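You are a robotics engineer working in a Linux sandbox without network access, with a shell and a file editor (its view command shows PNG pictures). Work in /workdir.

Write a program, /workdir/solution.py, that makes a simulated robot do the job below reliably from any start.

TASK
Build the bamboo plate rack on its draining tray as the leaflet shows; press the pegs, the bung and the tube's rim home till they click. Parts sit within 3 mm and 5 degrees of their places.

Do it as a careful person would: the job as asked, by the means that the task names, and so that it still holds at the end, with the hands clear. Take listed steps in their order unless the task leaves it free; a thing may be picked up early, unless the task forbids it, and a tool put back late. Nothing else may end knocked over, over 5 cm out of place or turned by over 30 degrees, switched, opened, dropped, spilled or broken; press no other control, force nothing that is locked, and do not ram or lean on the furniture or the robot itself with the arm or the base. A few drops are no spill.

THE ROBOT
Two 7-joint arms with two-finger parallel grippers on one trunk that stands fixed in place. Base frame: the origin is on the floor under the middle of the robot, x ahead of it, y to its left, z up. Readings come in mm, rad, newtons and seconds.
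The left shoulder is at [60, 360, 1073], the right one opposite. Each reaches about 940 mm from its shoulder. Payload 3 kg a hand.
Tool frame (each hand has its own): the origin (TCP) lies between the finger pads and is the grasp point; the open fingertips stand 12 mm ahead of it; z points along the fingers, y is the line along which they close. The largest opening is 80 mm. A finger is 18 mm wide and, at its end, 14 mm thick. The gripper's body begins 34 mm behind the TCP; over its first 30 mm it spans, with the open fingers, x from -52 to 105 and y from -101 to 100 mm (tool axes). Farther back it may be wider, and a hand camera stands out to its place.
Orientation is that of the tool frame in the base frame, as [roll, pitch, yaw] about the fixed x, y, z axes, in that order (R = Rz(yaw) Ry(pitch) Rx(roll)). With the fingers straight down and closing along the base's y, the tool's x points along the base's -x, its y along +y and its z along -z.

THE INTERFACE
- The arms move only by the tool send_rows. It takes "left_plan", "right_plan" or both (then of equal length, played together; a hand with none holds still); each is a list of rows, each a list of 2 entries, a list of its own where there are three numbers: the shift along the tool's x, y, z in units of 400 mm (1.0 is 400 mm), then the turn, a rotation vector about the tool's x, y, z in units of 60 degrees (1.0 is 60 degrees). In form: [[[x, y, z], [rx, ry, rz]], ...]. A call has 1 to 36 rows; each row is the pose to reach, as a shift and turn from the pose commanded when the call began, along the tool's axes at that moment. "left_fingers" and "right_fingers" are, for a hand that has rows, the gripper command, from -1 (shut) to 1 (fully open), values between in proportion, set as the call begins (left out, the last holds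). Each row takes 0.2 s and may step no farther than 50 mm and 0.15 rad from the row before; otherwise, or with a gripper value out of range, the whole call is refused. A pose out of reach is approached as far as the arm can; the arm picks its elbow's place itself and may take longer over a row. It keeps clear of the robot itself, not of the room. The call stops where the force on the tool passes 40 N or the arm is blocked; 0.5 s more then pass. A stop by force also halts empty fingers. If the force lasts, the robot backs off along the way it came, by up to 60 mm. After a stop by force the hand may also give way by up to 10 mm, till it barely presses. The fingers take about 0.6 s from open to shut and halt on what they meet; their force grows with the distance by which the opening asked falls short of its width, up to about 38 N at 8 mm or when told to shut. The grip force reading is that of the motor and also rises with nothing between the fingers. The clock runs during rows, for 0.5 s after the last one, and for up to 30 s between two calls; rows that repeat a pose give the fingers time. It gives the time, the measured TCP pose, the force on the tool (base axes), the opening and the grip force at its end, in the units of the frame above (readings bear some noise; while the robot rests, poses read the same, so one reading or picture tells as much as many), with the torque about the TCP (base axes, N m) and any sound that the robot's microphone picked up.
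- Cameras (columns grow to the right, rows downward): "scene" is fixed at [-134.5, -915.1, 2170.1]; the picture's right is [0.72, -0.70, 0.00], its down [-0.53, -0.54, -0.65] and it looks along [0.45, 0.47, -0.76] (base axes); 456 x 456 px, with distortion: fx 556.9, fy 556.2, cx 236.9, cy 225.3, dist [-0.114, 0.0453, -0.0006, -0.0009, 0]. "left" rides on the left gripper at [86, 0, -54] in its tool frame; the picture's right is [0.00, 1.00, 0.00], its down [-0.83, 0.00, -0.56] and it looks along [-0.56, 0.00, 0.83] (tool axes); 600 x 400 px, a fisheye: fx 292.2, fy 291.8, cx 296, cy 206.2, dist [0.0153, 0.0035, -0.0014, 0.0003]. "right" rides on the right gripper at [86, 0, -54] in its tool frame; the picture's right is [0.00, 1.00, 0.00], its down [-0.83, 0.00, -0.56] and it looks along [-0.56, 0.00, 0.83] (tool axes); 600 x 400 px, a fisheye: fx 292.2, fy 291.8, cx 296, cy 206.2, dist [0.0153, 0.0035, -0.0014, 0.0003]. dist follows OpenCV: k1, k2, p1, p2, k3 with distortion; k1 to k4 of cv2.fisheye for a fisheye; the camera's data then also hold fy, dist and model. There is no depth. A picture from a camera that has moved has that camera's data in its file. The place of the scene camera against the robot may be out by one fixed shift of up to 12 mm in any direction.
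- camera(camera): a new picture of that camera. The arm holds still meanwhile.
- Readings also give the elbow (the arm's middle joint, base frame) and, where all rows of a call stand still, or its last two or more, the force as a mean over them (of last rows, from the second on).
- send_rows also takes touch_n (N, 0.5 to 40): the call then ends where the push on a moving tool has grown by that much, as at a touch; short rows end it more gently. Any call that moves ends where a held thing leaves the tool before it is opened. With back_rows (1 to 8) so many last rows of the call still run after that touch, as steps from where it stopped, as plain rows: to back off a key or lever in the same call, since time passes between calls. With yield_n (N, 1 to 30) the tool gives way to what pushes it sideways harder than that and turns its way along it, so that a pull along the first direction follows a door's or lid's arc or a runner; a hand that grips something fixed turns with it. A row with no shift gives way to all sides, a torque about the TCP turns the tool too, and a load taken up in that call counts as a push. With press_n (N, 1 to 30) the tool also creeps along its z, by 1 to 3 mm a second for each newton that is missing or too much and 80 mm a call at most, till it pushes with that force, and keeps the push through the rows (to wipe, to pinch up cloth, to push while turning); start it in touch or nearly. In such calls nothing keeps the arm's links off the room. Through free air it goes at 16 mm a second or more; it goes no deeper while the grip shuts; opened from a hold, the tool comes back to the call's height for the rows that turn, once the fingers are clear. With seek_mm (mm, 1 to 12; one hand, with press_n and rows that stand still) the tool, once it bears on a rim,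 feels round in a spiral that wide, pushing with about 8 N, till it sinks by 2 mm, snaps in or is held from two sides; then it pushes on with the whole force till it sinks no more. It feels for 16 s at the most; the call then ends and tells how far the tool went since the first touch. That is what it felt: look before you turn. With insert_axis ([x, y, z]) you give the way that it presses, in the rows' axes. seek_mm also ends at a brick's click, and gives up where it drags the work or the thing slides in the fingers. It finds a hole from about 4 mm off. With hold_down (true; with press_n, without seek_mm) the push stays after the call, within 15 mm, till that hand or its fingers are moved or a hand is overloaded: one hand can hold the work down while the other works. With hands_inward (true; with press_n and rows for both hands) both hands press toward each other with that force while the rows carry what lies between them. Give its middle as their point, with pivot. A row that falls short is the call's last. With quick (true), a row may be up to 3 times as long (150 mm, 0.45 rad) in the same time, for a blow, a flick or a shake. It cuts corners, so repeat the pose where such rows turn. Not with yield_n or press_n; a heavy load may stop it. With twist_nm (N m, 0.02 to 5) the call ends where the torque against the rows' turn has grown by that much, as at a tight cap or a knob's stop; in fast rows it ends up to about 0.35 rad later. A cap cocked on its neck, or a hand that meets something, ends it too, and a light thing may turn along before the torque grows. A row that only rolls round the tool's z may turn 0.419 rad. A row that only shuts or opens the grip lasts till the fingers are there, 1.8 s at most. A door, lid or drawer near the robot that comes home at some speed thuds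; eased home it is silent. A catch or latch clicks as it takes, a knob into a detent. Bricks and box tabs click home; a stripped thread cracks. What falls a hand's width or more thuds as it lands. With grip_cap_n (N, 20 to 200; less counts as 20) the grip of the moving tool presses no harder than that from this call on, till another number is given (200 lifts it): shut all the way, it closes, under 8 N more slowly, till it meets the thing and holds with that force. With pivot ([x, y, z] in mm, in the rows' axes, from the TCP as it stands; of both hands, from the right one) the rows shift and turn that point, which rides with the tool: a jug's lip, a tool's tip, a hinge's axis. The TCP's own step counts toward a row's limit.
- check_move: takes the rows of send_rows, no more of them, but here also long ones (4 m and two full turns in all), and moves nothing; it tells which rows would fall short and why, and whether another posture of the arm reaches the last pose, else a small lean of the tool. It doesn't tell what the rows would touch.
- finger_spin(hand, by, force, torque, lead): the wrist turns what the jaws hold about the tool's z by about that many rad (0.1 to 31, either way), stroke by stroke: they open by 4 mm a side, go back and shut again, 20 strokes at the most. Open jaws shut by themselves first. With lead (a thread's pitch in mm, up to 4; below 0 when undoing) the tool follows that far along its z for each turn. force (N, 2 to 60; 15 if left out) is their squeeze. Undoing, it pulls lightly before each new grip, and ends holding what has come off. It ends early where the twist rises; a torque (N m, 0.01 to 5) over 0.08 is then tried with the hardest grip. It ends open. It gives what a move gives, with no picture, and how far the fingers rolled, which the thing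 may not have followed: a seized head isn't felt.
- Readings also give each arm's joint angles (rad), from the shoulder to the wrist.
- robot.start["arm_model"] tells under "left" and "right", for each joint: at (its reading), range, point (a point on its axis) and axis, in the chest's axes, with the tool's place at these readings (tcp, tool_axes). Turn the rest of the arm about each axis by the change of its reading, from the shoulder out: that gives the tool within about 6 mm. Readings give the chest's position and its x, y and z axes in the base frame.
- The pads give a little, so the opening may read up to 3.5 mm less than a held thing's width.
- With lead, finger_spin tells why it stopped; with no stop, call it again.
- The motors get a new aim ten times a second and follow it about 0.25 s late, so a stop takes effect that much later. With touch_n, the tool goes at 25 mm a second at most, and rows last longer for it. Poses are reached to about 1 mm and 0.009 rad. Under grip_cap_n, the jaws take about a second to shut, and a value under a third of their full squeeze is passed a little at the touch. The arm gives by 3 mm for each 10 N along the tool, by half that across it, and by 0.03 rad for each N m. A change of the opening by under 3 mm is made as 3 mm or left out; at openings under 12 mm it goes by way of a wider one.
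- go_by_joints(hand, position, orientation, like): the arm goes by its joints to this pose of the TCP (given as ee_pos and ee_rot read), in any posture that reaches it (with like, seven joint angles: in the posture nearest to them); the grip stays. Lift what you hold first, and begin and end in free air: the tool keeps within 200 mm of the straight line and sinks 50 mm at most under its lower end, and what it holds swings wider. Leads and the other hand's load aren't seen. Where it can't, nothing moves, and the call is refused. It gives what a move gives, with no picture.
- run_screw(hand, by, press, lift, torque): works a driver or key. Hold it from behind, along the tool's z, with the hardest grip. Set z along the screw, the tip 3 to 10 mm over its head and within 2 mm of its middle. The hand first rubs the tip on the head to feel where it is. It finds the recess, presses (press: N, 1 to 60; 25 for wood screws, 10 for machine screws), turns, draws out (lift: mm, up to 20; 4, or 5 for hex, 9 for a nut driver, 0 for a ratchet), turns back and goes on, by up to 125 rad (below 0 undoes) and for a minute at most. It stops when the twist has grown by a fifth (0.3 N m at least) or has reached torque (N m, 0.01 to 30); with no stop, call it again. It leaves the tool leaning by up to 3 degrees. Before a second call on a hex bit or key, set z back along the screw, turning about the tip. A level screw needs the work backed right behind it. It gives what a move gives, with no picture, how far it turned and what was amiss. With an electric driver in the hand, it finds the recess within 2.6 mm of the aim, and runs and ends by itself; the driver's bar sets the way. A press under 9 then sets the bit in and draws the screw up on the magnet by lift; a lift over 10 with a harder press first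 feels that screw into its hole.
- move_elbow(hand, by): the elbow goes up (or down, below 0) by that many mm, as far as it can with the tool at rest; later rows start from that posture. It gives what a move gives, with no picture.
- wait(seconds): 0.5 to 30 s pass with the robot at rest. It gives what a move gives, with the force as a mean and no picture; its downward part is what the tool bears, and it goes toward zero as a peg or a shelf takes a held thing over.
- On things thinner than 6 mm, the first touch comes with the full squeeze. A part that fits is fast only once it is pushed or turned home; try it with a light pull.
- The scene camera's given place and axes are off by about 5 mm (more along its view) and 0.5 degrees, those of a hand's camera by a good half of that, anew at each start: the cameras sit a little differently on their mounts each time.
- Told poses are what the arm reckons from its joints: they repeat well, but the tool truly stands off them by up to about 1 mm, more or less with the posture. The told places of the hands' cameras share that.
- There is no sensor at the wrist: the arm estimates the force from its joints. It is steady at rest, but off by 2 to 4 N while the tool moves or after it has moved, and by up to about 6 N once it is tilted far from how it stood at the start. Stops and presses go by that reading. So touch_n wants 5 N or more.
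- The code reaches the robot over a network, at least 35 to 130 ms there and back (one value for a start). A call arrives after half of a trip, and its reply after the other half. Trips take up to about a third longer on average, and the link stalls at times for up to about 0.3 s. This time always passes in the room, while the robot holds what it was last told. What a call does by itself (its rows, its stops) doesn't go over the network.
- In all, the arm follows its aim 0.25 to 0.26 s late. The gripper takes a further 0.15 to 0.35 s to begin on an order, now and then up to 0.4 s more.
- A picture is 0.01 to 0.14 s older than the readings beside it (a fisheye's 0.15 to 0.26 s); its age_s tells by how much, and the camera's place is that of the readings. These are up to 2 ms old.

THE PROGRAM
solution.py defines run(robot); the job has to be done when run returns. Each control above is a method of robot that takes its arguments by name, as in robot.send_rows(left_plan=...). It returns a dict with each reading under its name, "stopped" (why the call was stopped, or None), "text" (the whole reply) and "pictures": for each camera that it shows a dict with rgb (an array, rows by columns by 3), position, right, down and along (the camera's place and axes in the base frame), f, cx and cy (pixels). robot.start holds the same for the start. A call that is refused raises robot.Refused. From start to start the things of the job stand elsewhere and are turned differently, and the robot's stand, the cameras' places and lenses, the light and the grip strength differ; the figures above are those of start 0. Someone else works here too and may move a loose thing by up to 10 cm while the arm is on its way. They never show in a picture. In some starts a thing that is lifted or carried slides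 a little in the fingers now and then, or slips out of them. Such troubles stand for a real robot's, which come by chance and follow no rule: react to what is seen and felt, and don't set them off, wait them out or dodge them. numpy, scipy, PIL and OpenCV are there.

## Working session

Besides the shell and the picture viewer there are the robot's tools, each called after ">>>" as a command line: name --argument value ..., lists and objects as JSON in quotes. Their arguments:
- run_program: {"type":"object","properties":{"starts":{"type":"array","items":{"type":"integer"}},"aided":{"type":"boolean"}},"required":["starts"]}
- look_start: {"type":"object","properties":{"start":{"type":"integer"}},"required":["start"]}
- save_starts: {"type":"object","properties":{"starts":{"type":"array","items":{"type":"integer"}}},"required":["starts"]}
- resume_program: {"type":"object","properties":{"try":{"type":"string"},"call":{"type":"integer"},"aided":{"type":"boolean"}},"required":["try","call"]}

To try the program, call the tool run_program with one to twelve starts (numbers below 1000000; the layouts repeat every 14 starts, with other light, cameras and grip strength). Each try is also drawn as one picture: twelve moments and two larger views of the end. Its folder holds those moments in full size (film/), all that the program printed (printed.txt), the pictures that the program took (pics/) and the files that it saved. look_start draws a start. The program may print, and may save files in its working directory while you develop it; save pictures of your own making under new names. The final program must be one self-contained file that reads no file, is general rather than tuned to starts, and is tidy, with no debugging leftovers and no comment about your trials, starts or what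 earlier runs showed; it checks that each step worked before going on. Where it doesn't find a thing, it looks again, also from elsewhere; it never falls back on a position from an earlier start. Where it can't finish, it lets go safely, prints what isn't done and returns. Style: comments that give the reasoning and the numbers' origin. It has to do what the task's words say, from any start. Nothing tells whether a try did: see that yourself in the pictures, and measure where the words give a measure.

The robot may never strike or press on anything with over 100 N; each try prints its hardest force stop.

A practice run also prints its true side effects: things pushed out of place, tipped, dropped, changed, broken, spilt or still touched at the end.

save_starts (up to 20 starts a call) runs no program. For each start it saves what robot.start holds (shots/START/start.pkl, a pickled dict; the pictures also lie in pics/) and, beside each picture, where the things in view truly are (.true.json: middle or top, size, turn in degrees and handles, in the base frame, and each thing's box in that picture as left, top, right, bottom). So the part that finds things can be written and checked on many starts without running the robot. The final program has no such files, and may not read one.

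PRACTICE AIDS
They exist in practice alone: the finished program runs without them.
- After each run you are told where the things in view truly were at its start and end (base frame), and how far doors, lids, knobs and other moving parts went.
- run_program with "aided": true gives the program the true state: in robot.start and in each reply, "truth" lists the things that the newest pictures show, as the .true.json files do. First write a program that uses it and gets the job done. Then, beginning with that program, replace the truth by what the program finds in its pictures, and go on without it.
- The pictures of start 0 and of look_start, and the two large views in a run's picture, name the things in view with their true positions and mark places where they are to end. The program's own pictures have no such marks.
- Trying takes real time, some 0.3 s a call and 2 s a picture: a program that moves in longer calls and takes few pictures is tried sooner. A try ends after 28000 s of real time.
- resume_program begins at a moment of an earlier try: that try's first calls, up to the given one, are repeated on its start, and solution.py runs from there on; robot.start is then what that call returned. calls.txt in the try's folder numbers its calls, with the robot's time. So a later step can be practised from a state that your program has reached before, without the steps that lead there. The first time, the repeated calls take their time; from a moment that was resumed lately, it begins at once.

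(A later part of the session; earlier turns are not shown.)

```bash
cd /workdir; pkill -f t_tail; sed -n 1,380p src/f_job.py
```

```text
# ----------------------------------------------------------------------------
# The job.
# ----------------------------------------------------------------------------

COUNTS = {"tube": 1, "holder": 1, "rail": 2, "foot": 2, "bung": 1, "rim": 1, "sieve": 1}
PRESSED = ("bung", "peg", "rim")
HEADROOM = 18.0  # over all things on a way; a part may slide some 10 mm down in the fingers
SAGS = {"peg": 10.0}  # more room yet under a peg, which can slide 23 mm and still hang by its top
MOST_MOVES, MOST_TROUBLES = 16, 6  # for one part; righting it alone may take four moves


def note(*words):
    pass


def miss_of(pose, goal):
    """Shift (mm) and turn (degrees) from a pose to its goal, in the goal's axes."""
    twist = to_twist(inverse(goal) @ pose)
    return twist[:3], np.degrees(twist[3:])


def strays_by(part, seat):
    """How far a part's edges lie from where they would in the seat, whichever way round it fits."""
    return np.abs(distance_to(seat, part.points) - distance_to(part, part.points)).max()


def approach_height(kind):
    return GRIPS[kind].entry + HEADROOM + SAGS.get(kind, 0) + 6


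def sounding_offset(seat):
    """A peg first comes down on the rail's top, beside its hole, which tells how far it reaches."""
    return 6 * seat.parent.pose[:3, 1] * (seat.kind == "peg")


class Job:
    def __init__(self, robot):
        self.link = Link(robot)
        self.arms = [Arm(self.link, side) for side in ("left", "right")]
        self.scene, self.table = [], None
        self.tray, self.tray_origin = None, None
        self.working = None  # the arm that is not parked
        self.load = None  # the part in its fingers
        self.load_gap, self.hold = None, None  # their gap, and the tool in the part's frame, as known without a picture
        self.slid = 0.0  # how far the load has been felt to slide down since the grasp
        self.vouched_for = None  # a thing that was doubted, and then found where it was taken to be
        self.columns = {}  # of each peg in the holder
        self.clicked, self.fallen, self.put_off, self.fitted = set(), set(), set(), []

    def all_but(self, *things):
        return [thing for thing in self.scene if not set(things) & set(thing.lineage())]

    # -- moving about ---------------------------------------------------------

    def room_on(self, arm, way):
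        """The least room that the hand and its load have at each of these poses."""
        way, things = np.array(way), self.all_but(self.load)
        world = apply_all(way, hand_points(round(arm.gap)))
        if self.load:
            lowest = raised(way @ self.load.local, -SAGS.get(self.load.kind, 0))
            world = np.hstack([world, apply_all(lowest, self.load.shape.points[::4])])
        return np.min([clearance(world, 0, things), clearance(arm.posture(way)[3], WRIST_RADIUS, things),
                       world[..., 2].min(axis=1) - TABLE_Z], axis=0)

    def cleared(self, arm, way):
        """The poses, kept within reach and raised where they would pass too near to anything."""
        for _ in range(30):
            way = [arm.within_reach(tool) for tool in way]
            lack = HEADROOM - self.room_on(arm, way)
            if lack.max() <= 0:
                break
            lifts = ndimage.maximum_filter1d(np.where(lack > 0, lack + 5, 0), 3)
            way = [raised(tool, lift) for tool, lift in zip(way, lifts)]
        return way

    def carrying_way(self, arm, start, goal):
        """A load goes low, round tall things rather than over them, and well inside the table's edge and the reach."""
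        low, ways = min(start[2, 3], goal[2, 3]), []
        aside = unit(np.cross(UP, (goal - start)[:3, 3]))
        for bulge in (0, -70, 70, -140, 140, -220, 220):
            way = [start] + arm.line(start, goal, step=20 / (1 + abs(bulge) / 250))
            way = [raised(shifted(tool, bulge * np.sin(angle) * aside), (low - tool[2, 3]) * (0 < angle < np.pi))
                   for tool, angle in zip(way, np.linspace(0, np.pi, len(way)))]
            way = np.array(self.cleared(arm, way))
            way[:, 2, 3] = ndimage.grey_closing(way[:, 2, 3], 7, mode="nearest")  # no short dips
            middles = (way @ self.load.local @ pose_of(self.load.shape.middle))[:, :3, 3]
            away = np.min([np.linalg.norm((middles - either.shoulder)[:, :2], axis=1) for either in self.arms], axis=0)
            margins = np.minimum(inside(self.table, middles), TABLE_REACH - away)
            risks = 50 + way[:, 2, 3] - low + 5 * np.maximum(70 - margins, 0)
            ways.append((np.linalg.norm(np.diff(middles[:, :2], axis=0), axis=1) @ risks[1:], list(way)))
            if risks.max() < 90 and not bulge:
                break
        return min(ways, key=lambda entry: entry[0])[1]

    def engage(self, arm):
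        """One hand works at a time."""
        if self.working not in (None, arm):
            self.park(self.working)
        self.working = arm

    def travel(self, arm, goal, opening=None):
        """Up, across and down."""
        self.engage(arm)
        start = arm.aim
        if self.load:
            # The first stretch is slow and straight up, out of whatever the part stands in.
            lifted = raised(start, np.clip(HEADROOM - self.room_on(arm, [start])[0], 0, HEADROOM))
            way = arm.line(start, lifted, 6) + arm.through([lifted] + self.carrying_way(arm, lifted, goal) + [goal], 24)
        else:
            stops = [start, goal]
            # Turning a tilted hand sweeps the wrist past its straight posture, where the joints run to their ends.
            if abs(arm.angles(goal)[0] - arm.angles(start)[0]) > 45:
                stops[1:1] = [tool_pose(tool[:3, 3], arm.angles(tool)[0]) for tool in stops]
            way = [start] + arm.through(stops, 40)
            if np.linalg.norm((goal - start)[:2, 3]) > 60:  # over everything, wherever it may have been moved to
                way = [raised(tool, max(TABLE_Z + 150 - tool[2, 3], 0)) for tool in way]
            way = self.cleared(arm, way)
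            way = arm.line(start, way[0], 25) + arm.through(way, 45) + arm.line(way[-1], goal, 25)
        self.go(arm, way, opening=opening, settle=2)

    def feel(self, arm, way, **options):
        """A move that may end early, at a touch; tells why it did."""
        stopped = arm.follow(way, **options)
        if self.load and arm.gap < self.load_gap - 5:
            part, self.load = self.load, None
            part.attach(None)
            part.pose = rested(part.kind, part.pose)
            note("SLIPPED", part.kind, part.middle)
            raise Trouble(f"the {part.kind} slipped out of the fingers")
        return stopped

    def go(self, arm, way, **options):
        """A move that has to arrive."""
        stopped = self.feel(arm, way, **options)
        shift, turn = miss_of(arm.tool, way[-1])
        if stopped:
            raise Trouble(stopped)
        if np.linalg.norm(shift) > 6 or np.linalg.norm(turn) > 3:
            arm.fell_short = True
            raise Trouble("the arm fell short of its way")

    def seek(self, arm, width):
        """Bear down lightly and feel round in a spiral this wide, till the tool sinks."""
        self.feel(arm, [arm.aim], settle=3, seek_mm=width, press_n=8, insert_axis=list(-arm.tool[2, :3]))

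    def rise(self, arm, by, step=23):
        self.feel(arm, arm.line(arm.aim, raised(arm.aim, by), step), settle=2)

    def park(self, arm):
        """High over the table's end: clear of the other arm, and far enough out not to fold over the shoulder."""
        spot = tool_pose((660, arm.sign * 500, 990), 0)
        if arm.twisted:  # it may be unable to turn the hand, so it goes there as it is
            self.engage(arm)
            self.rise(arm, (spot - arm.aim)[2, 3])
            self.feel(arm, arm.line(arm.aim, shifted(arm.aim, (spot - arm.aim)[:3, 3])))
            arm.untwist(spot)
        else:
            self.travel(arm, spot)
        self.working = None

    # -- looking --------------------------------------------------------------

    def view_from(self, arm, view):
        """A picture from this pose, or from as near to it as the arm gets."""
        if arm.fell_short:
            self.park(arm)
        with contextlib.suppress(Trouble):
            self.travel(arm, self.cleared(arm, [view])[0], FULL_OPENING)
        return arm.picture()

    def overview(self, shift, close_up):
        """Pictures of the whole table from above and, with close_up, of its middle from three sides."""
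        views = [(720, 470, 1010, -180, 34), (720, 260, 1010, -180, 34), (690, 50, 1010, -180, 34)]
        views += [(720, 40, 880, yaw, 0) for yaw in (-180, -90, 0)] * close_up
        return [self.view_from(arm, tool_pose((x + shift[0], arm.sign * (y + shift[1]), z), arm.sign * yaw, tilt))
                for arm, (x, y, z, yaw, tilt) in itertools.product(self.arms, views)]

    def survey(self):
        """Find everything and calibrate the cameras; if something is missing, look again from elsewhere."""
        for arm in self.arms:
            self.park(arm)
        for shift in ((0, 0), (-70, 70), (30, -50)):
            missing = self.take_stock(self.overview(shift, close_up=True))
            if not missing:
                return
            self.scene = []
        raise Trouble(f"the {missing} is nowhere to be seen")

    def take_stock(self, pictures):
        """Build the scene from the pictures; returns the kind of the first thing that they don't show."""
        self.tray = Thing("tray", np.eye(4))
        self.scene = [self.tray]
        if not search(pictures, self.tray, self.scene, candidates=2):
            return "tray"
        self.calibrate(pictures, (10, 6, 4, 3))
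        self.table = find_table(pictures)
        self.scene += filter(None, [find_leaflet(pictures)])
        for kind, count in COUNTS.items():
            for _ in range(count):
                thing = Thing(kind, np.eye(4))
                self.scene.append(thing)
                for index, at in enumerate(HOLDER_HOLES if kind == "holder" else []):
                    self.scene.append(Thing("peg", pose_of((*at, PEG_IN_HOLDER)), parent=thing))
                    self.columns[self.scene[-1]] = index // 2
                if not search(pictures, thing, self.scene, self.table):
                    return kind
        self.calibrate(pictures, (4, 3, 2.5))
        self.tray_origin = self.tray.middle
        note("surveyed", "all", pictures[-1])
        return None

    def calibrate(self, pictures, reaches):
        things = [lying_flat(thing) for thing in self.scene if thing.parent is None and thing.kind != "leaflet"]
        mounts = [Unknown(arm.mount, (3, 3, 5), 0.4, np.eye(4)) for arm in self.arms]
        fit(pictures, things + mounts + [swaying(picture) for picture in pictures], self.scene, reaches)

    def refit(self, pictures, thing):
        """Fit a thing at rest, with all that sits in it, to near pictures; tells whether it is there.

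        It is first taken to be where it was: a wide search can lock on to shading in a poorly seen direction.
        """
        before = thing.pose
        guesses = [Guess(before, lambda: [lying_flat(thing, 1.5, 0.7)], (9, 5, 3), 0),
                   Guess(before, lambda: [lying_flat(thing, 10, 10)], (24, 12, 6, 3), 0.1)]
        # A thing that lies against another shows poorly, so less will do once a look from all sides has vouched for it.
        least = 0.25 if thing is self.vouched_for else 0.5
        there = best_fit(pictures, thing, self.scene, guesses, enough=0.8, within=2.0) >= least
        if not there:
            thing.pose = before
        note("refit", thing.kind, there, miss_of(thing.pose, before), pictures[-1])
        return there

    def still_there(self, arm, thing):
        """A near look before a grasp, at the thing and at those that the hand might run into."""
        picture, expected, base = arm.picture(), thing.middle, thing.lineage()[-1]
        if not self.refit([picture], base) or np.linalg.norm(thing.middle - expected) > 6:
            raise Trouble(f"the {base.kind} is not where it was", base)
        for other in self.all_but(base, self.tray, self.vouched_for):
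            if other.kind in BARS + ("tube", "holder") and is_gone(picture, other, self.scene):
                raise Trouble(f"the {other.kind} is not where it was", other)

    def look_round(self, centre):
        """Four pictures of a place, with the camera looking straight down from 260 mm and from four sides."""
        arm = self.working if self.working and abs(centre[1]) < 150 else self.arms[int(centre[1] < 0)]
        pictures = []
        for dx, dy in ((10, 0), (-70, 120), (-160, 0), (-70, -120)):
            spot = (centre[0] + dx, centre[1] + dy, TABLE_Z + 170)
            view = tool_pose(spot, arm.heading(spot) + 180, 34)  # tilted in the arm's plane, or the arm would twist
            pictures.append(self.view_from(arm, view))
            note("round", "view", pictures[-1])
        return pictures

    def find_in(self, pictures, thing, centre):
        if thing.kind not in GRIPS:
            return search(pictures, thing, self.scene, self.table)
        place = Thing(thing.kind, thing.pose, parent=thing.parent)
        if not locate(pictures, thing, self.scene, self.table, centre):
            return False
        if thing.parent and strays_by(thing, place) < 2.5:
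            thing.pose = place.pose
        else:
            thing.attach(None)
        return True

    def find_again(self, thing):
        """Find a thing anew, and whatever near it may have been knocked; failing that, search the whole table."""
        centre = expected = thing.middle
        for last_try in (False, True):
            pictures = self.look_round(centre)
            near = [other for other in self.all_but(thing) if other.parent is None and other.kind != "leaflet"
                    and distance_to(other, centre) < 80]
            lost = [other for other in near if not self.refit(pictures, other)] + [thing]
            # The largest first, or a foot might be taken for a part of a rail. Till then the rest explain nothing.
            lost.sort(key=lambda other: -other.shape.radius)
            scene, found = self.scene, set()
            for index, other in enumerate(lost):
                self.scene = [entry for entry in scene if not set(lost[index + 1:]) & set(entry.lineage())]
                if self.find_in(pictures, other, centre):
                    found.add(other)
            self.scene = scene
            note("found", thing.kind, [(other.kind, other in found) for other in lost], thing.middle, thing.pose[2, :3], pictures[-1])
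            if thing in found:
                self.vouched_for = thing if np.linalg.norm(thing.middle - expected) < 4 else None
                return
            if last_try:
                raise Trouble(f"the {thing.kind} is nowhere to be seen")
            pictures = self.overview((0, 0), close_up=False)
            if thing.kind in GRIPS:
                _, pose = Trace(pictures, thing.kind, self.all_but(thing), self.table, AREA).take_best()
                centre = apply(pose, thing.shape.middle)
            elif search(pictures, thing, self.scene, self.table):
                centre = thing.middle

    def refit_load(self, picture):
        """Fit the held part, which may have slid down in the fingers and swung about the pads as it did."""
        part, tool = self.load, picture.tool
        # Small parts show too little of that: a guess would fit by chance. A peg's slide is felt instead.
        large, slid = part.kind in BARS + ("tube", "rim"), abs(self.slid) > 1.8
        slides = (0, 5, 10, 15) if large else (0,)
        swings = (0, -6, 6, -12, 12) if large or (part.kind == "peg" and slid) else (0,)
        # With less than 15 mm of it left between the pads, a peg may lean toward either of them as well.
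        dangles = part.kind == "peg" and self.slid > 15
        leans = (0, -4, 4, -8, 8) if dangles else (0,)
        play = 2.0 if dangles else 0.7, 2.0 if part.kind in BARS or slid else 1.0, 0.7
        guesses = [Guess(raised(tool @ pose_of(pitch=swing, roll=lean) @ inverse(self.hold), -slide),
                         lambda: [pinched(part, tool, play), swaying(picture)], (8, 4, 3),
                         0.04 * np.count_nonzero([slide, swing, lean]))
                   for slide, swing, lean in itertools.product(slides, swings, leans)]
        share = best_fit([picture], part, self.scene, guesses, enough=0.8 if part.kind in BARS else np.inf)
        note("held", part.kind, share, miss_of(part.pose, guesses[0].pose), picture)
        if share < 0.5:  # a guess can fit that well by chance
            part.pose = guesses[0].pose

    def sight(self, picture, seat):
        """Fit the held part and its seat in one picture, so that the camera's errors cancel."""
        part = self.load
        before = part.pose, seat.pose  # dev
        loose = (2.0, 2.0, 2.0) if part.kind in BARS else (2.0, 2.0, 0.3)
        unknowns = [swaying(picture), Unknown(part, loose, 1.0, pose_of(part.pose[:3, 3]))]
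        unknowns += [lying_flat(thing, 1.0, 0.5) for thing in seat.lineage()[1:]]
        fit([picture], unknowns, self.scene, (8, 4, 3, 2.5))
        note("sight", part.kind, miss_of(part.pose, before[0]), miss_of(seat.pose, before[1]),
             agreement([picture], part, self.scene), agreement([picture], self.tray, self.scene), picture)

    def looks_seated(self, arm, part):
        """Whether a picture shows a part in the place where it was let go; if so, its pose is refined."""
        picture, place = arm.picture(), part.local.copy()
        self.refit([picture], self.tray)
        unknowns = [swaying(picture), lying_flat(self.tray, 3, 2), lying_flat(part, 1.5, 1, 1.5, 1.5)]
        fit([picture], unknowns, self.scene, (6, 3, 2.5))
        share, seen = agreement([picture], part, self.scene)[0], inverse(place) @ part.local
        off = np.linalg.norm(apply(seen, part.shape.points) - part.shape.points, axis=1).max()
        note("placed", part.kind, off, miss_of(part.local, place), share, picture)
        seated = share >= 0.35 and off <= 4
        part.local = place @ pose_of((*seen[:2, 3], 0), yaw_of(seen)) if seated else place
        return seated

    # -- handling -------------------------------------------------------------

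    def grasp(self, arm, tool, width):
        self.go(arm, arm.line(arm.aim, raised(tool, 32), step=10))
        self.feel(arm, arm.line(arm.aim, tool, step=4), touch_n=10)
        if np.linalg.norm((arm.tool - tool)[:3, 3]) > 3:
            raise Trouble("something is in the way of the fingers")
        arm.set_fingers(0)
        note("gripped", arm.gap, miss_of(arm.tool, tool))
        if not width - 3.5 < arm.gap < width + 2:  # the pads give by up to 3.5 mm
            arm.set_fingers(min(width + 16, FULL_OPENING))
            raise Trouble("the fingers did not close on what they should")

    def take(self, part, plan):
        arm = plan.arm
        if arm.twisted:
            self.park(arm)
        with arm.trying(part.pose @ plan.pick @ plan.hold) as tool:
            self.travel(arm, raised(tool, LOOK_HEIGHT), plan.width + GRIPS[part.kind].play)
            self.still_there(arm, part)
            self.grasp(arm, part.pose @ plan.pick @ plan.hold, plan.width)
        part.pose = part.pose @ plan.pick
        part.attach(arm)
        self.load, self.load_gap, self.hold, self.slid = part, arm.gap, inverse(part.local), 0.0

    def tool_for(self, plan, height, askew=0.0):
        """The tool pose that holds the load this high above where it is to be let go."""
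        return raised(release_pose(plan.goal), height) @ pose_of(yaw=askew) @ plan.put @ inverse(self.load.local)

    def height_over(self, plan):
        return (self.load.pose - release_pose(plan.goal) @ plan.put)[2, 3]

    def let_go(self, plan):
        part, self.load = self.load, None
        part.attach(plan.goal.parent)
        part.pose = plan.goal.pose
        plan.arm.set_fingers(plan.width + GRIPS[part.kind].play)
        self.rise(plan.arm, LOOK_HEIGHT)

    def set_down(self, plan):
        """Lower the load till it touches the table."""
```

```bash
cd /workdir; sed -n 380,740p src/f_job.py
```

```text
        """Lower the load till it touches the table."""
        arm = plan.arm
        with arm.trying(self.tool_for(plan, 0)):
            self.travel(arm, self.tool_for(plan, 24))
            self.refit_load(arm.picture())
            self.feel(arm, arm.line(arm.aim, self.tool_for(plan, 4), step=3)
                      + arm.line(self.tool_for(plan, 4), self.tool_for(plan, -10), step=1.2), touch_n=6)
        note("down", self.load.kind, self.height_over(plan), miss_of(self.load.pose, plan.goal.pose))
        self.let_go(plan)

    def viewpoint(self, plan):
        """A pose beside the seat from which a picture tells most about both the load and the seat."""
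        arm, part, seat = plan.arm, self.load, plan.goal
        # The arm ignores turns under half a degree, so a bar arrives turned by more and is then turned true.
        above = self.tool_for(plan, approach_height(part.kind), askew=1.5 * (part.kind in BARS))
        views = [shifted(above, 30 * (seat.pose @ pose_of(yaw=angle))[:3, 0])
                 for angle in ((90, 270) if part.kind in BARS else range(0, 360, 45))]
        costs = []
        for view, room, reach in zip(views, self.room_on(arm, views), arm.posture(np.array(views))[0]):
            picture, load = arm.last_picture.foreseen(view), Thing(part.kind, view @ part.local)
            scene = self.all_but(part) + [load]
            doubts = (doubt(picture, pinched(load, view), scene, load.pose[:3, 3]),
                      doubt(picture, lying_flat(seat.parent, 3, 1), scene, seat.pose[:3, 3]))
            note("   view", doubts, room, reach)
            costs.append(np.log(np.hypot(*doubts)) - min(room, HEADROOM) / 10 - min(reach, 30) / 20)
        return views[np.argmin(costs)]

    def take_aim(self, plan):
        """Find how the load sits in the fingers, and how its seat lies to it; tells whether that held good."""
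        arm, part, seat = plan.arm, self.load, plan.goal
        self.travel(arm, self.viewpoint(plan))
        picture = arm.picture()
        if not self.refit([picture], self.tray):
            raise Trouble("the tray is not where it was", self.tray)
        self.refit_load(picture)
        self.sight(picture, seat)
        # The height in the fingers is known better from the grasp than from a picture, unless the part has slid.
        slide = (arm.tool @ inverse(self.hold) @ pose_of(part.shape.middle))[2, 3] - part.middle[2]
        if abs(slide) < 3:
            part.pose = raised(part.pose, slide)
        entry = GRIPS[part.kind].entry
        high, low = (shifted(self.tool_for(plan, height), sounding_offset(seat))
                     for height in (approach_height(part.kind), entry + 8))
        self.go(arm, arm.line(arm.aim, high, step=12))
        if part.kind not in BARS:  # these fit more tightly, so they get a nearer look
            if self.feel(arm, arm.line(arm.aim, low, step=4), settle=2, touch_n=10):
                note("early", part.kind, self.height_over(plan))
                return not self.has_slid(self.height_over(plan) - entry)
            self.sight(arm.picture(), seat)
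        return True

    def tap(self, plan, offset):
        """Lower the load till it touches, this far off the seat's middle; returns its height."""
        arm, entry = plan.arm, GRIPS[self.load.kind].entry
        above = shifted(self.tool_for(plan, entry + 3), offset)
        clear = raised(arm.aim, max(above[2, 3] - arm.aim[2, 3], 0))
        if not self.feel(arm, arm.line(arm.aim, clear, 4) + arm.line(clear, above, 4), settle=1, touch_n=12):
            arm.aim = arm.tool  # what the joints' friction has left undone is added to the next rows
            self.feel(arm, arm.line(above, raised(above, -entry - 7), step=1.1), touch_n=7)
        note("tap", self.load.kind, self.height_over(plan), offset[:2], (self.load.pose - release_pose(plan.goal) @ plan.put)[:2, 3])
        return self.height_over(plan)

    def has_slid(self, above):
        """Take in that the load touched this much higher than it should; tells whether that calls for a new look."""
        slide = max(above, -2 - max(self.slid, 0))  # nothing slides up, so it must have missed what it was to touch
        self.load.pose, self.hold = raised(self.load.pose, -slide), raised(self.hold, slide)
        self.slid += slide
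        return abs(above) > 1.8

    def probe(self, plan, taps, leeway):
        """Lower the load into its seat. Where it lands on the edge, lift it and try a little aside.

        Tapping drags nothing along and can't lever the part round in the pads, as feeling along the edge could.
        """
        arm, kind, grip = plan.arm, self.load.kind, GRIPS[self.load.kind]
        if kind == "peg" and self.has_slid(self.tap(plan, sounding_offset(plan.goal)) - grip.entry - 0.4):
            return False
        for count in range(taps):
            # A sunflower spiral, as close as the seats are wide: they take a part that is up to 0.8 mm off.
            height = self.tap(plan, pose_of(yaw=137.5 * count)[:3, 0] * np.sqrt(count) * 0.75)
            if height > grip.entry + 2.5:
                return not self.has_slid(height - grip.entry)
            if kind == "peg" and grip.within < height < grip.entry - 0.4:  # caught in the hole's mouth
                self.seek(arm, 2)
                note("sought", kind, self.height_over(plan))
            if self.height_over(plan) < grip.within + leeway:
                return self.height_over(plan) > -3  # any lower, it has gone down past the seat
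        return False

    def insert(self, plan):
        # The tool stands up to 1 mm off its told height, so later rounds are content with a little less depth.
        for taps, leeway in ((6, 0), (8, 0.6), (10, 0.6), (16, 0.6)):
            if (self.take_aim(plan) and self.probe(plan, taps, leeway)) or self.link.clicks:  # a click: it is fast
                return
            self.rise(plan.arm, GRIPS[self.load.kind].entry + 10 - self.height_over(plan), step=6)
        raise Trouble(f"the {self.load.kind} does not go in")

    def press(self, arm, part, home, forces, slack):
        """Press a part down, no harder than it takes; tells whether it is home, as it is with the tool at that pose."""
        for force in forces:
            # The arm gives by 0.3 mm a newton, and the stop comes a quarter of a second late.
            depth = max((arm.tool - home)[2, 3], 0) + 0.6 * force + 3
            self.feel(arm, arm.line(arm.aim, raised(arm.aim, -depth), step=1.2), touch_n=force)
            height = (arm.tool - home)[2, 3]
            note("pressed", part.kind, force, height, self.link.clicks)
            if self.link.clicks and part.kind in PRESSED:
                self.clicked.add(part)
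                return True
            # Only bung and rim are sure to click: a peg stays silent in a hole that is not its own.
            if part.kind not in ("bung", "rim") and -4 < height < slack:
                return True
        return False

    def push(self, part, seat, forces, offsets=(0,)):
        """Press on the top of a part that lies in its seat, with the fingertips; tells whether it is home."""
        opening = 46.0 * (part.kind == "rim")  # which is pressed on its ring
        arm, home = plan_push(self.arms, seat, offsets, opening, self.all_but(part))
        if not arm:
            raise Trouble(f"there is no room to press the {part.kind} down")
        self.travel(arm, raised(home, 25), opening)
        is_home = self.press(arm, part, home, forces, slack=2.5)
        if part.kind in BARS and not is_home:  # an end that has stayed on an edge is rubbed about till it drops in
            self.seek(arm, 4)
            note("sought", part.kind, (arm.tool - home)[2, 3])
            is_home = self.press(arm, part, home, forces, slack=2.5)
        self.rise(arm, LOOK_HEIGHT)
        return is_home

    def feels_seated(self, part, seat):
        """Touch both ends of a bar: one that has stayed on a bracket, or out of its notch, stands 5 mm high or more."""
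        tops = {"foot": (62, 15), "rail": (90, 54, 18)}.get(part.kind)  # clear of notches and holes
        return not tops or all(self.push(part, seat, (8,), sign * np.array(tops)) for sign in (-1, 1))

    def drag(self, part):
        """Slide a part that no hand can take toward the open, with the shut fingers pressing on it or behind it."""
        arm, tool, stroke, presses = plan_drag(self.arms, part, self.all_but(part), self.table)
        note("drag", part.kind, arm and (arm.side, arm.angles(tool), tool[:3, 3], stroke, presses))
        if not arm:
            raise Trouble(f"no hand can take the {part.kind}", part)
        self.travel(arm, raised(tool, 25), 0)
        self.feel(arm, arm.line(arm.aim, raised(tool, -10 * presses), step=1.2), touch_n=6)
        start = raised(arm.aim, -2.5 * presses)  # the arm gives, which makes some 10 N
        self.feel(arm, arm.through([arm.aim, start, shifted(start, stroke)], 4), touch_n=30 if presses else 10)
        part.pose = shifted(part.pose, (arm.tool - start)[:3, 3] * [1, 1, 0])

    def pull_tray(self):
        """Slide the tray nearer by its wall, if it stands too far off."""
        arm, hold, shift = plan_pull(self.arms, self.tray, self.tray_origin, self.scene, self.table)
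        if not arm:
            return
        note("pull", arm.side, shift, hold[:3, 3])
        self.travel(arm, raised(self.tray.pose @ hold, LOOK_HEIGHT), WALL_OPENING)
        self.still_there(arm, self.tray)
        self.grasp(arm, self.tray.pose @ hold, WALL_WIDTH)
        self.feel(arm, arm.line(arm.aim, shifted(arm.aim, shift), step=4), touch_n=15)
        self.tray.pose = shifted(self.tray.pose, (arm.tool - self.tray.pose @ hold)[:3, 3] * [1, 1, 0])
        arm.set_fingers(WALL_OPENING)
        self.rise(arm, LOOK_HEIGHT)
        self.still_there(arm, self.tray)

    def empty_hand(self):
        """Set aside what the hand holds, and lift the hand clear."""
        arm = self.load.parent if self.load else self.working
        if arm and arm.twisted:
            self.park(arm)
        elif arm and not self.load:
            self.rise(arm, LOOK_HEIGHT)
        if self.load:
            plan = plan_aside(self.arms, self.load, self.all_but(self.load), self.table)
            if not plan.arm:
                raise Trouble(f"there is no room to put the {self.load.kind} down")
            self.set_down(plan)

    # -- the leaflet's steps --------------------------------------------------

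    def put_in(self, plan):
        """Put the load into its seat, press it home where it has to click, and make sure of that."""
        arm, part = plan.arm, self.load
        self.link.clicks = 0
        self.insert(plan)
        # Pegs click at 15 N, bung and rim mostly at 24. Harder than that a part would slide up in the fingers.
        # A peg's height has just been felt, so it is known well enough to tell the 2 mm that it lacks before a click.
        is_home = part.kind in PRESSED and self.press(arm, part, self.tool_for(plan, 0), (15, 24), slack=0.8)
        self.let_go(plan)
        if part.kind == "sieve":  # it can hardly be seen in the socket
            is_home = self.push(part, part, (10,))
        elif part.kind in PRESSED:
            is_home = is_home or self.push(part, part, (24, 36))
        else:
            is_home = self.looks_seated(arm, part) and self.feels_seated(part, part)
        may_stay_silent = part.kind == "rim" and part.parent in self.fallen
        if not is_home and not may_stay_silent:
            raise Trouble(f"the {part.kind} does not sit right")

    def sort_out(self, doubtful, seat):
        """Empty the hand and find out where a thing is; tells whether it turns out to be in the seat."""
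        self.empty_hand()
        may_be_in_socket = doubtful.kind == seat.kind == "sieve" and strays_by(doubtful, seat) < 40
        if may_be_in_socket and self.push(doubtful, seat, (10,)):
            doubtful.pose = seat.pose
        else:
            self.find_again(doubtful)
        if doubtful.kind != seat.kind or seat.kind in PRESSED:
            return False
        seated = strays_by(doubtful, seat) < 2.5 and self.feels_seated(doubtful, seat)
        doubtful.attach(seat.parent if seated else None)
        return seated

    def install(self, seat, parts):
        """Bring one of the parts to the seat, and return it. After any trouble: empty the hand, look, start afresh.

        A seat that rides on nothing stands for any free place on the table.
        """
        troubles, part, doubtful = 0, None, None
        for arm in self.arms:
            arm.failures = []
        for _ in range(MOST_MOVES):
            try:
                if doubtful and self.sort_out(doubtful, seat):
                    return doubtful
                doubtful = None
                if seat.kind in BARS + ("bung",):  # once pegs stand, no hand gets at the tray's wall
                    self.pull_tray()
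                plans = {part: plan_step(self.arms, part, seat, self.scene, self.table) for part in parts}
                part = min(plans, key=lambda part: plans[part].cost)
                plan, parts = plans[part], [part]
                if not plan.arm:
                    doubtful = part
                    self.drag(part)
                    continue
                note("plan", part.kind, plan.arm.side, plan.cost, plan.arm.angles(part.pose @ plan.pick @ plan.hold),
                     plan.arm.angles(plan.goal.pose @ plan.put @ plan.hold), plan.hold[:3, 3], plan.goal.middle, plan.goal.pose[2, :3], plan.goal.parent is not None)
                if turns_to_go(part.kind, part.pose):
                    self.fallen.add(part)
                    doubtful = part  # once turned and set down, it may roll or tip
                self.take(part, plan)
                if plan.goal.parent:
                    with plan.arm.trying(self.tool_for(plan, 0)):
                        self.put_in(plan)
                    return part
                self.set_down(plan)
                if not seat.parent:
                    return part
            except Trouble as trouble:
                note("TROUBLE", trouble)
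                troubles += 1
                if troubles > MOST_TROUBLES:
                    raise
                doubtful = trouble.thing or doubtful or part or self.tray
        raise Trouble(f"the {seat.kind} can't be brought to its place", part)

    def loose(self, kind):
        return [thing for thing in self.all_but(self.tray) if thing.kind == kind]

    def mount(self, kind, base, yaw=0.0):
        """Fill all seats of this kind on the base; returns the parts."""
        parts = []
        for local in SEATS[kind]:
            parts.append(self.install(Thing(kind, base.pose @ local @ pose_of(yaw=yaw), parent=base), self.loose(kind)))
            self.fitted.append(kind)
        return parts

    def fill(self, rail):
        """Press five pegs home. A peg clicks in one hole only and slides through freely in the others.

        The holder keeps them in the order of the holes, but neither it nor the rail shows from which end.
        So a peg that stays silent is moved on, and each click or silence tells more about the order.
        """
        seats = [Thing("peg", rail.pose @ local, parent=rail) for local in SEATS["peg"]]
        orders, silent, stray = [seats, seats[::-1]], set(), None
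        free = sorted(seats, key=lambda seat: -np.linalg.norm(seat.middle - self.arms[1].shoulder))
        while free:
            pairs = [(seat, peg) for seat in free for peg in ([stray] if stray else self.loose("peg"))
                     if (seat, peg) not in silent]
            pairs = [(seat, peg) for seat, peg in pairs
                     if any(order[self.columns[peg]] is seat for order in orders)] or pairs
            pairs = [(seat, peg) for seat, peg in pairs if peg not in self.put_off] or pairs
            if not pairs:
                raise Trouble("a peg clicks in none of the free holes")
            seat, stray = pairs[0][0], None
            try:
                peg = self.install(seat, [peg for other, peg in pairs if other is seat])
            except Trouble as trouble:  # a fallen peg that can't be had now may come free as the holder empties
                if trouble.thing not in self.columns.keys() - self.put_off:
                    raise
                self.put_off.add(trouble.thing)
                self.empty_hand()
                continue
            clicked = peg in self.clicked
            note("PEG", self.columns[peg], seats.index(seat), clicked)
            orders = [order for order in orders if (order[self.columns[peg]] is seat) == clicked]
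            if clicked:
                free.remove(seat)
                self.fitted.append("peg")
            else:
                silent.add((seat, peg))
                stray = peg

    def set_up_tube(self):
        """The tube, then its rim. The tube's ends look alike, but the rim clicks on one of them only.

        So if the tube has fallen over and the rim stays silent, both come off again and the tube is turned round.
        """
        for _ in range(3):
            tube, = self.mount("tube", self.tray)
            rim, = self.mount("rim", tube, yaw_of(self.tray.pose) - yaw_of(tube.pose))  # with its bar along the tray
            if rim in self.clicked:
                return
            del self.fitted[-2:]
            self.install(Thing("rim", np.eye(4)), [rim])
            tube.attach(None)
            tube.pose = tube.pose @ end_over_end("tube")
        raise Trouble("the rim clicks on neither end of the tube")

    def build(self):
        """The leaflet's steps, in their order."""
        self.mount("bung", self.tray)
        self.mount("foot", self.tray)
        for rail in self.mount("rail", self.tray):
            self.fill(rail)
        self.mount("sieve", self.tray)
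        self.set_up_tube()

    def withdraw(self):
        """Leave both hands empty and clear of the work."""
        for _ in range(3):
            with contextlib.suppress(Trouble):
                self.empty_hand()
                break
        if self.load:  # with no place to put it, it is lowered on to whatever lies under it
            arm, self.load = self.load.parent, None
            arm.follow(arm.line(arm.aim, raised(arm.aim, TABLE_Z - arm.aim[2, 3]), step=2), touch_n=6)
            arm.set_fingers(min(arm.gap + 10, FULL_OPENING))
            self.rise(arm, LOOK_HEIGHT)
        if self.working:
            self.park(self.working)


def run(robot):
    job = Job(robot)
    try:
        job.survey()
        job.build()
    except Exception as trouble:  # whatever has gone wrong, the hands still have to be emptied
        note(__import__("traceback").format_exc())
        missing = Counter(COUNTS, peg=len(HOLDER_HOLES)) - Counter(job.fitted + ["holder"])
        print(f"Not finished: {trouble}.")
        print("Still to be fitted:", ", ".join(f"{count} x {kind}" for kind, count in missing.items()))
    else:
        print("The rack is built.")
    try:
        job.withdraw()
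    except Trouble as trouble:
        print("The hands could not be moved clear:", trouble)
```

```bash
cd /workdir; sed -n 1,385p src/a_shapes.py
```

```text
"""Builds the bamboo plate rack on its draining tray, in the order of the leaflet.

Every part is a known shape, which is found in the hand cameras' pictures and fitted to the edges there. A planner
picks the hand and the hold with which a part can be both taken and put in. The part is then aimed by sight, let into
its seat by touch, and checked by its click, its height or a picture. If a part has been moved, or slips out of the
fingers, it is looked for again, righted if need be, and taken anew.
"""

import contextlib
import copy
import functools
import itertools
from collections import Counter, namedtuple

import cv2
import numpy as np
from scipy import ndimage
from scipy.spatial.transform import Rotation

# ----------------------------------------------------------------------------
# Poses: 4 x 4 matrices, in mm; angles in degrees unless a name says otherwise.
# ----------------------------------------------------------------------------

UP = np.array([0.0, 0.0, 1.0])


def pose_of(position=(0, 0, 0), yaw=0.0, pitch=0.0, roll=0.0):
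    pose = np.eye(4)
    pose[:3, :3] = Rotation.from_euler("ZYX", [yaw, pitch, roll], degrees=True).as_matrix()
    pose[:3, 3] = position
    return pose


def inverse(pose):
    result = np.eye(4)
    result[:3, :3] = pose[:3, :3].T
    result[:3, 3] = -pose[:3, :3].T @ pose[:3, 3]
    return result


def apply(pose, points):
    return np.asarray(points, float) @ pose[:3, :3].T + pose[:3, 3]


def shifted(pose, by):
    result = pose.copy()
    result[..., :3, 3] += by
    return result


def raised(pose, by):
    return shifted(pose, by * UP)


def from_twist(twist):
    """Pose from a shift (mm) and a rotation vector (rad)."""
    pose = np.eye(4)
    pose[:3, :3] = Rotation.from_rotvec(twist[3:]).as_matrix()
    pose[:3, 3] = twist[:3]
    return pose


def to_twist(pose):
    return np.r_[pose[:3, 3], Rotation.from_matrix(pose[:3, :3]).as_rotvec()]


def turned(pose, turn, about):
    """The pose after a turn (a pose at the origin) about a point."""
    return pose_of(about) @ turn @ pose_of(-np.asarray(about)) @ pose


def yaw_of(pose):
    return np.degrees(np.arctan2(pose[1, 0], pose[0, 0]))


def apply_all(poses, points):
    """The points at each of many poses."""
    return points @ np.swapaxes(poses[..., :3, :3], -1, -2) + poses[..., None, :3, 3]


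def wrapped(angle, period=360.0):
    return (angle + period / 2) % period - period / 2


def unit(vectors):
    return vectors / np.maximum(np.linalg.norm(vectors, axis=-1, keepdims=True), 1e-12)


# ----------------------------------------------------------------------------
# Shapes. Each is a few boxes and upright cylinders, with its origin in the middle
# of its underside. The sizes were measured in rectified hand-camera pictures.
# ----------------------------------------------------------------------------

# How surfaces look beside the table's green: log brightness, log R/G and log G/B.
# Taking them relative to the table removes exposure and colour cast.
TABLE, WHITE_TOP, WHITE, WOOD_TOP, WOOD, BROWN_TOP, BROWN, ORANGE, STEEL_TOP, STEEL, HOLE, UNKNOWN = range(12)
LOOKS = np.array([
    [0.0, 0.0, 0.0], [1.15, 0.19, -0.19], [0.8, 0.19, -0.19], [0.35, 0.45, 0.32], [-0.1, 0.47, 0.40],
    [0.15, 0.50, 0.15], [-0.35, 0.50, 0.20], [0.25, 0.85, 0.60], [0.6, 0.15, -0.22], [-0.4, 0.08, -0.1],
    [-1.0, 0.35, 0.10], [0.0, 0.0, 0.0]])
# Steel beside white, and bamboo beside the brown holder, may be the brighter or the darker, as the light falls.
# These are the steps that remain in any light: the steel is a little bluer, the bamboo yellower for its brightness.
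HUE_STEPS = np.zeros((len(LOOKS), len(LOOKS), 3))
HUE_STEPS[WHITE, STEEL], HUE_STEPS[BROWN, WOOD] = (0.0, -0.065, -0.08), (0.07, -0.01, 0.11)
HUE_STEPS = HUE_STEPS - HUE_STEPS.swapaxes(0, 1)
MATERIAL = np.array([TABLE, WHITE, WHITE, WOOD, WOOD, BROWN, BROWN, ORANGE, STEEL, STEEL, HOLE, UNKNOWN])

# half holds a box's half sizes, or a cylinder's radius, bore radius and half height.
Solid = namedtuple("Solid", "is_round centre half top side")


def box(xs, ys, zs, top=UNKNOWN, side=UNKNOWN):
    low, high = np.sort(np.array([xs, ys, zs], float), axis=1).T
    return Solid(False, (low + high) / 2, (high - low) / 2, top, side)


def cylinder(radius, zs, top, side, at=(0, 0), bore=0.0):
    centre = np.array([at[0], at[1], (zs[0] + zs[1]) / 2])
    return Solid(True, centre, np.array([radius, bore, (zs[1] - zs[0]) / 2]), top, side)


def both(half):
    return -half, half


def spaced(length, step):
    """Evenly spaced offsets from the middle of a length, clear of its ends."""
    count = max(1, int(length / step))
    return (np.arange(count) + 0.5) * length / count - length / 2


class Shape:
    """Solids, with points along their edges to look for in pictures."""

    def __init__(self, solids, step=3.0):
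        self.solids, self.step = solids, step
        points, tangents = [], []
        for solid in solids:
            if solid.is_round:
                radius, bore, height = solid.half
                for r, z in itertools.product((radius, bore) if bore else (radius,), both(height)):
                    angles = spaced(2 * np.pi, min(step / r, 0.4))
                    ring = np.c_[np.cos(angles), np.sin(angles), 0 * angles]
                    points.append(solid.centre + r * ring + z * UP)
                    tangents.append(np.cross(UP, ring))
                continue
            for axis, a, b in itertools.product(range(3), (-1, 1), (-1, 1)):
                along = np.eye(3)[axis]
                corner = np.insert([a, b], axis, 0) * solid.half
                offsets = spaced(2 * solid.half[axis], step)
                points.append(solid.centre + corner + offsets[:, None] * along)
                tangents.append(np.tile(along, (len(offsets), 1)))
        self.points, self.tangents = np.vstack(points), np.vstack(tangents)
        self.low, self.high = self.points.min(axis=0), self.points.max(axis=0)
        self.middle = (self.low + self.high) / 2
        self.radius = np.linalg.norm(self.points - self.middle, axis=1).max()

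    def edges_from(self, eye):
        """The fixed edges plus the outlines of the cylinders as seen from eye."""
        points, tangents = [self.points], [self.tangents]
        for solid in self.solids:
            toward, radius = (eye - solid.centre)[:2], solid.half[0]
            distance = np.linalg.norm(toward)
            if solid.is_round and solid.half[2] > 2 and distance > 1.2 * radius:
                heights = spaced(2 * solid.half[2], self.step)
                for sign in (-1, 1):
                    angle = np.arctan2(toward[1], toward[0]) + sign * np.arccos(radius / distance)
                    foot = solid.centre + radius * np.array([np.cos(angle), np.sin(angle), 0])
                    points.append(foot + heights[:, None] * UP)
                    tangents.append(np.tile(UP, (len(heights), 1)))
        return np.vstack(points), np.vstack(tangents)


TABLE_Z = 740.0

# The tray's x runs toward the end with the socket; the socket lies on its +y side.
TRAY_HALF = (165.0, 95.0)
TRAY_FLOOR, TRAY_WALL = 3.5, 12.0
FOOT_XS, BRACKET_TOP = (-134.0, 58.0), 9.0
RAIL_X, RAIL_YS = -38.0, (38.0, -38.0)
SOCKET_AT, SOCKET_TOP = (122.0, 34.0), 22.5
BOSS_AT, BOSS_TOP = (122.0, -52.0), 11.0
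FOOT_NOTCH_FLOOR, FOOT_HEIGHT = 16.0, 24.0
RAIL_NOTCH, RAIL_HEIGHT = 6.0, 22.0
HOLE_XS = (-72.0, -36.0, 0.0, 36.0, 72.0)
TENON, PEG_HEIGHT = 11.5, 79.5
BUNG_STEM, BUNG_HEIGHT = 8.0, 20.0
SIEVE_HEIGHT, TUBE_HEIGHT = 9.0, 105.0
RIM_SKIRT, RIM_HEIGHT = 9.0, 12.0
HOLDER_HEIGHT, PEG_IN_HOLDER = 15.0, 4.0  # the second is the height of a peg's lower end
HOLDER_HOLES = [(x, y) for x in (-88.0, -44.0, 0.0, 44.0, 88.0) for y in (-22.0, 22.0)]

# Where the leaflet puts the parts: pegs on their rail, the rim on the tube, all others on the tray.
SEATS = {"bung": [pose_of((*BOSS_AT, BOSS_TOP - BUNG_STEM))],
         "foot": [pose_of((x, 0, TRAY_FLOOR), 90) for x in FOOT_XS],
         "rail": [pose_of((RAIL_X, y, TRAY_FLOOR + FOOT_NOTCH_FLOOR - RAIL_NOTCH)) for y in RAIL_YS],
         "peg": [pose_of((x, 0, RAIL_HEIGHT - TENON)) for x in HOLE_XS],
         "sieve": [pose_of((*SOCKET_AT, TRAY_FLOOR))],
         "tube": [pose_of((*SOCKET_AT, TRAY_FLOOR + SIEVE_HEIGHT))],
         "rim": [pose_of((0, 0, TUBE_HEIGHT - RIM_SKIRT))]}


def hole_at(at, radius, z):
    return cylinder(radius, (z, z + 0.02), HOLE, HOLE, at)


def tray_shape():
    (x, y), corner, wall = TRAY_HALF, 12.0, 3.0
    high = (0, TRAY_WALL)
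    solids = [box(both(x - wall), both(y - wall), (0, TRAY_FLOOR), WHITE, WHITE),
              cylinder(31, (0, SOCKET_TOP), WHITE_TOP, WHITE, SOCKET_AT, bore=27.6),
              cylinder(10.7, (0, BOSS_TOP), WHITE_TOP, WHITE, BOSS_AT), hole_at(BOSS_AT, 6.15, BOSS_TOP)]
    for sign in (-1, 1):
        solids.append(box(both(x - corner), (sign * y, sign * (y - wall)), high, WHITE_TOP, WHITE))
        solids.append(box((sign * x, sign * (x - wall)), both(y - corner), high, WHITE_TOP, WHITE))
        for other in (-1, 1):
            solids.append(cylinder(corner, high, UNKNOWN, UNKNOWN, (sign * (x - corner), other * (y - corner))))
        for at in FOOT_XS:
            for xs, ys in (((-13.6, -10.8), (55, 78)), ((10.8, 13.6), (55, 78)), (both(13.6), (75.7, 78.7))):
                solids.append(box(at + np.array(xs), sign * np.array(ys), (0, BRACKET_TOP), WHITE_TOP, WHITE))
    return Shape(solids, step=4.0)


def leaflet_shape():
    """A 450 mm wide card that leans back by 42 degrees, as steps that enclose it; its x points back."""
    return Shape([box((0.9 * z - 3, 200), both(228), (z, z + 20)) for z in range(0, 220, 20)], step=20.0)


SHAPES = {
    "tray": tray_shape(),
    "leaflet": leaflet_shape(),
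    "foot": Shape([box(both(75), both(10), (0, FOOT_NOTCH_FLOOR), WOOD_TOP, WOOD)]
                  + [box(xs, both(10), (FOOT_NOTCH_FLOOR, FOOT_HEIGHT), WOOD_TOP, WOOD)
                     for xs in ((-75, -49.8), both(26.2), (49.8, 75))], step=2.5),
    "rail": Shape([box(both(113), both(11), (RAIL_NOTCH, RAIL_HEIGHT), WOOD_TOP, WOOD)]
                  + [box(xs, both(11), (0, RAIL_NOTCH), WOOD_TOP, WOOD)
                     for xs in ((-113, -107), both(85), (107, 113))]
                  + [hole_at((x, 0), 4.86, RAIL_HEIGHT) for x in HOLE_XS]),
    "peg": Shape([cylinder(4.5, (0, TENON), WOOD, WOOD), cylinder(6.5, (TENON, PEG_HEIGHT - 3), WOOD, WOOD),
                  cylinder(5.0, (PEG_HEIGHT - 3, PEG_HEIGHT - 1), WOOD_TOP, WOOD_TOP)], step=2.0),
    "bung": Shape([cylinder(5.6, (0, BUNG_STEM), ORANGE, ORANGE),
                   cylinder(10.5, (BUNG_STEM, BUNG_HEIGHT), ORANGE, ORANGE)], step=1.5),
    "sieve": Shape([cylinder(26.8, (1.6, SIEVE_HEIGHT), STEEL_TOP, STEEL),
                    cylinder(25, (0, 1.6), STEEL, STEEL)], step=2.0),
    "tube": Shape([cylinder(27, (0, TUBE_HEIGHT), WOOD_TOP, WOOD, bore=23.5)], step=2.5),
    "rim": Shape([cylinder(29.8, (RIM_SKIRT, RIM_HEIGHT), WHITE_TOP, WHITE, bore=23),
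                  cylinder(29.8, (0, RIM_SKIRT), WHITE, WHITE, bore=27.4),
                  box(both(23), both(1.6), (RIM_SKIRT, RIM_HEIGHT), WHITE_TOP, WHITE)], step=2.0),
    "holder": Shape([box(both(106), both(38), (0, HOLDER_HEIGHT), BROWN_TOP, BROWN)]
                    + [hole_at(at, 5.0, HOLDER_HEIGHT) for at in HOLDER_HOLES]),
}


BARS = ("foot", "rail")
# The parts look the same from both ends, or from all sides, so it is only this axis and its roll that matter.
AXES = {kind: np.eye(3)[0 if kind in BARS else 2] for kind in SHAPES}


class Thing:
    """A shape at a pose. One that is held, or sits in another thing, rides along with that parent."""

    def __init__(self, kind, pose, shape=None, parent=None):
        self.kind, self.shape, self.parent = kind, shape or SHAPES[kind], parent
        self.pose = pose

    @property
    def base(self):
        return np.eye(4) if self.parent is None else self.parent.pose

    @property
    def pose(self):
        return self.base @ self.local

    @pose.setter
    def pose(self, pose):
        self.local = inverse(self.base) @ pose

    @property
    def middle(self):
        return apply(self.pose, self.shape.middle)

    @property
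    def points(self):
        return apply(self.pose, self.shape.points)

    def attach(self, parent):
        pose, self.parent = self.pose, parent
        self.pose = pose

    def lineage(self):
        """The thing and the things that it rides on."""
        return [self] + (self.parent.lineage() if isinstance(self.parent, Thing) else [])


def rested(kind, pose, on=TABLE_Z):
    """The pose, raised or lowered till the part's lowest point is at this height."""
    return raised(pose, on - apply(pose, SHAPES[kind].points)[:, 2].min())


def solids_of(things):
    """All solids of these things as arrays, with the index of the thing they belong to."""
    rows = [(index, thing.pose, solid) for index, thing in enumerate(things) for solid in thing.shape.solids]
    return dict(owner=np.array([index for index, _, _ in rows]),
                axes=np.array([pose[:3, :3] for _, pose, _ in rows]),
                centre=np.array([apply(pose, solid.centre) for _, pose, solid in rows]),
                **{name: np.array([getattr(solid, name) for _, _, solid in rows])
                   for name in ("is_round", "half", "top", "side")})


def slab(start, step, half):
    """Where rays enter and leave the space between -half and half."""
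    step = np.where(np.abs(step) < 1e-9, 1e-9, step)
    first, second = (-half - start) / step, (half - start) / step
    return np.minimum(first, second), np.maximum(first, second)


def pipe(start, step, radius):
    """Where rays enter and leave an endless upright cylinder."""
    a = step[..., 0] ** 2 + step[..., 1] ** 2 + 1e-12
    b = (start[..., 0] * step[..., 0] + start[..., 1] * step[..., 1]) / a
    square = b * b - (start[..., 0] ** 2 + start[..., 1] ** 2 - radius ** 2) / a
    root = np.sqrt(np.maximum(square, 0))
    return np.where(square > 0, -b - root, np.inf), np.where(square > 0, root - b, -np.inf)


def cast(eye, rays, solids):
    """Distance and look of what each ray meets first; the table where it meets no solid."""
    distance, look = np.full(len(rays), np.inf), np.full(len(rays), TABLE)
    for index, (axes, centre, half) in enumerate(zip(solids["axes"], solids["centre"], solids["half"])):
        offset, size = centre - eye, np.linalg.norm(half)
        near = np.flatnonzero(rays @ offset > np.sqrt(max(offset @ offset - size * size, 0)) - 1e-6
                              if offset @ offset > size * size else np.ones(len(rays), bool))
        if not len(near):
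            continue
        start, step = -offset @ axes, rays[near] @ axes
        faces, leave = slab(start, step, half)
        if solids["is_round"][index]:
            wall, out = pipe(start, step, half[0])
            enter, leave = np.maximum(faces[:, 2], wall), np.minimum(leave[:, 2], out)
            if half[1] > 0:
                bore_in, bore_out = pipe(start, step, half[1])
                enter = np.where((bore_in < enter) & (enter < bore_out), bore_out, enter)
        else:
            enter, leave = faces.max(axis=1), leave.min(axis=1)
        hit = (enter < leave) & (enter > 0) & (enter < distance[near])
        on_top = enter == faces[:, np.abs(axes[2]).argmax()]
        distance[near[hit]] = enter[hit]
        look[near[hit]] = np.where(on_top[hit], solids["top"][index], solids["side"][index])
    return distance, look


def seen_from(thing, points):
    """The points in a thing's frame, as three rows of x, y and z, which are faster to work on than columns."""
    pose = inverse(thing.pose)
    return pose[:3, :3] @ np.reshape(points, (-1, 3)).T + pose[:3, 3:]


def distance_to(thing, points):
    """Signed distance of points from a thing's surface."""
    local, nearest = seen_from(thing, points), np.inf
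    for solid in thing.shape.solids:
        offset = np.abs(local - solid.centre[:, None])
        if solid.is_round:
            radius = np.linalg.norm(offset[:2], axis=0)
            across = radius - solid.half[0]
            if solid.half[1] > 0:
                across = np.maximum(across, solid.half[1] - radius)
            beyond = np.array([across, offset[2] - solid.half[2]])
        else:
            beyond = offset - solid.half[:, None]
        nearest = np.minimum(nearest, np.linalg.norm(np.maximum(beyond, 0), axis=0) + np.minimum(beyond.max(axis=0), 0))
    return nearest.reshape(np.shape(points)[:-1])


def clearance(points, radii, things, enough=30.0):
    """The least room between balls (..., n, 3) and things, counted up to enough."""
    room = np.full(points.shape[:-1], enough)
    radii = np.broadcast_to(radii, room.shape)
    for thing in things:
        local = seen_from(thing, points)
        beyond = np.maximum(thing.shape.low[:, None] - local, local - thing.shape.high[:, None]).max(axis=0)
        near = beyond.reshape(room.shape) - radii < room.min(axis=-1, keepdims=True)
        if near.any():
            room[near] = np.minimum(room[near], distance_to(thing, points[near]) - radii[near])
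    return room.min(axis=-1)
```

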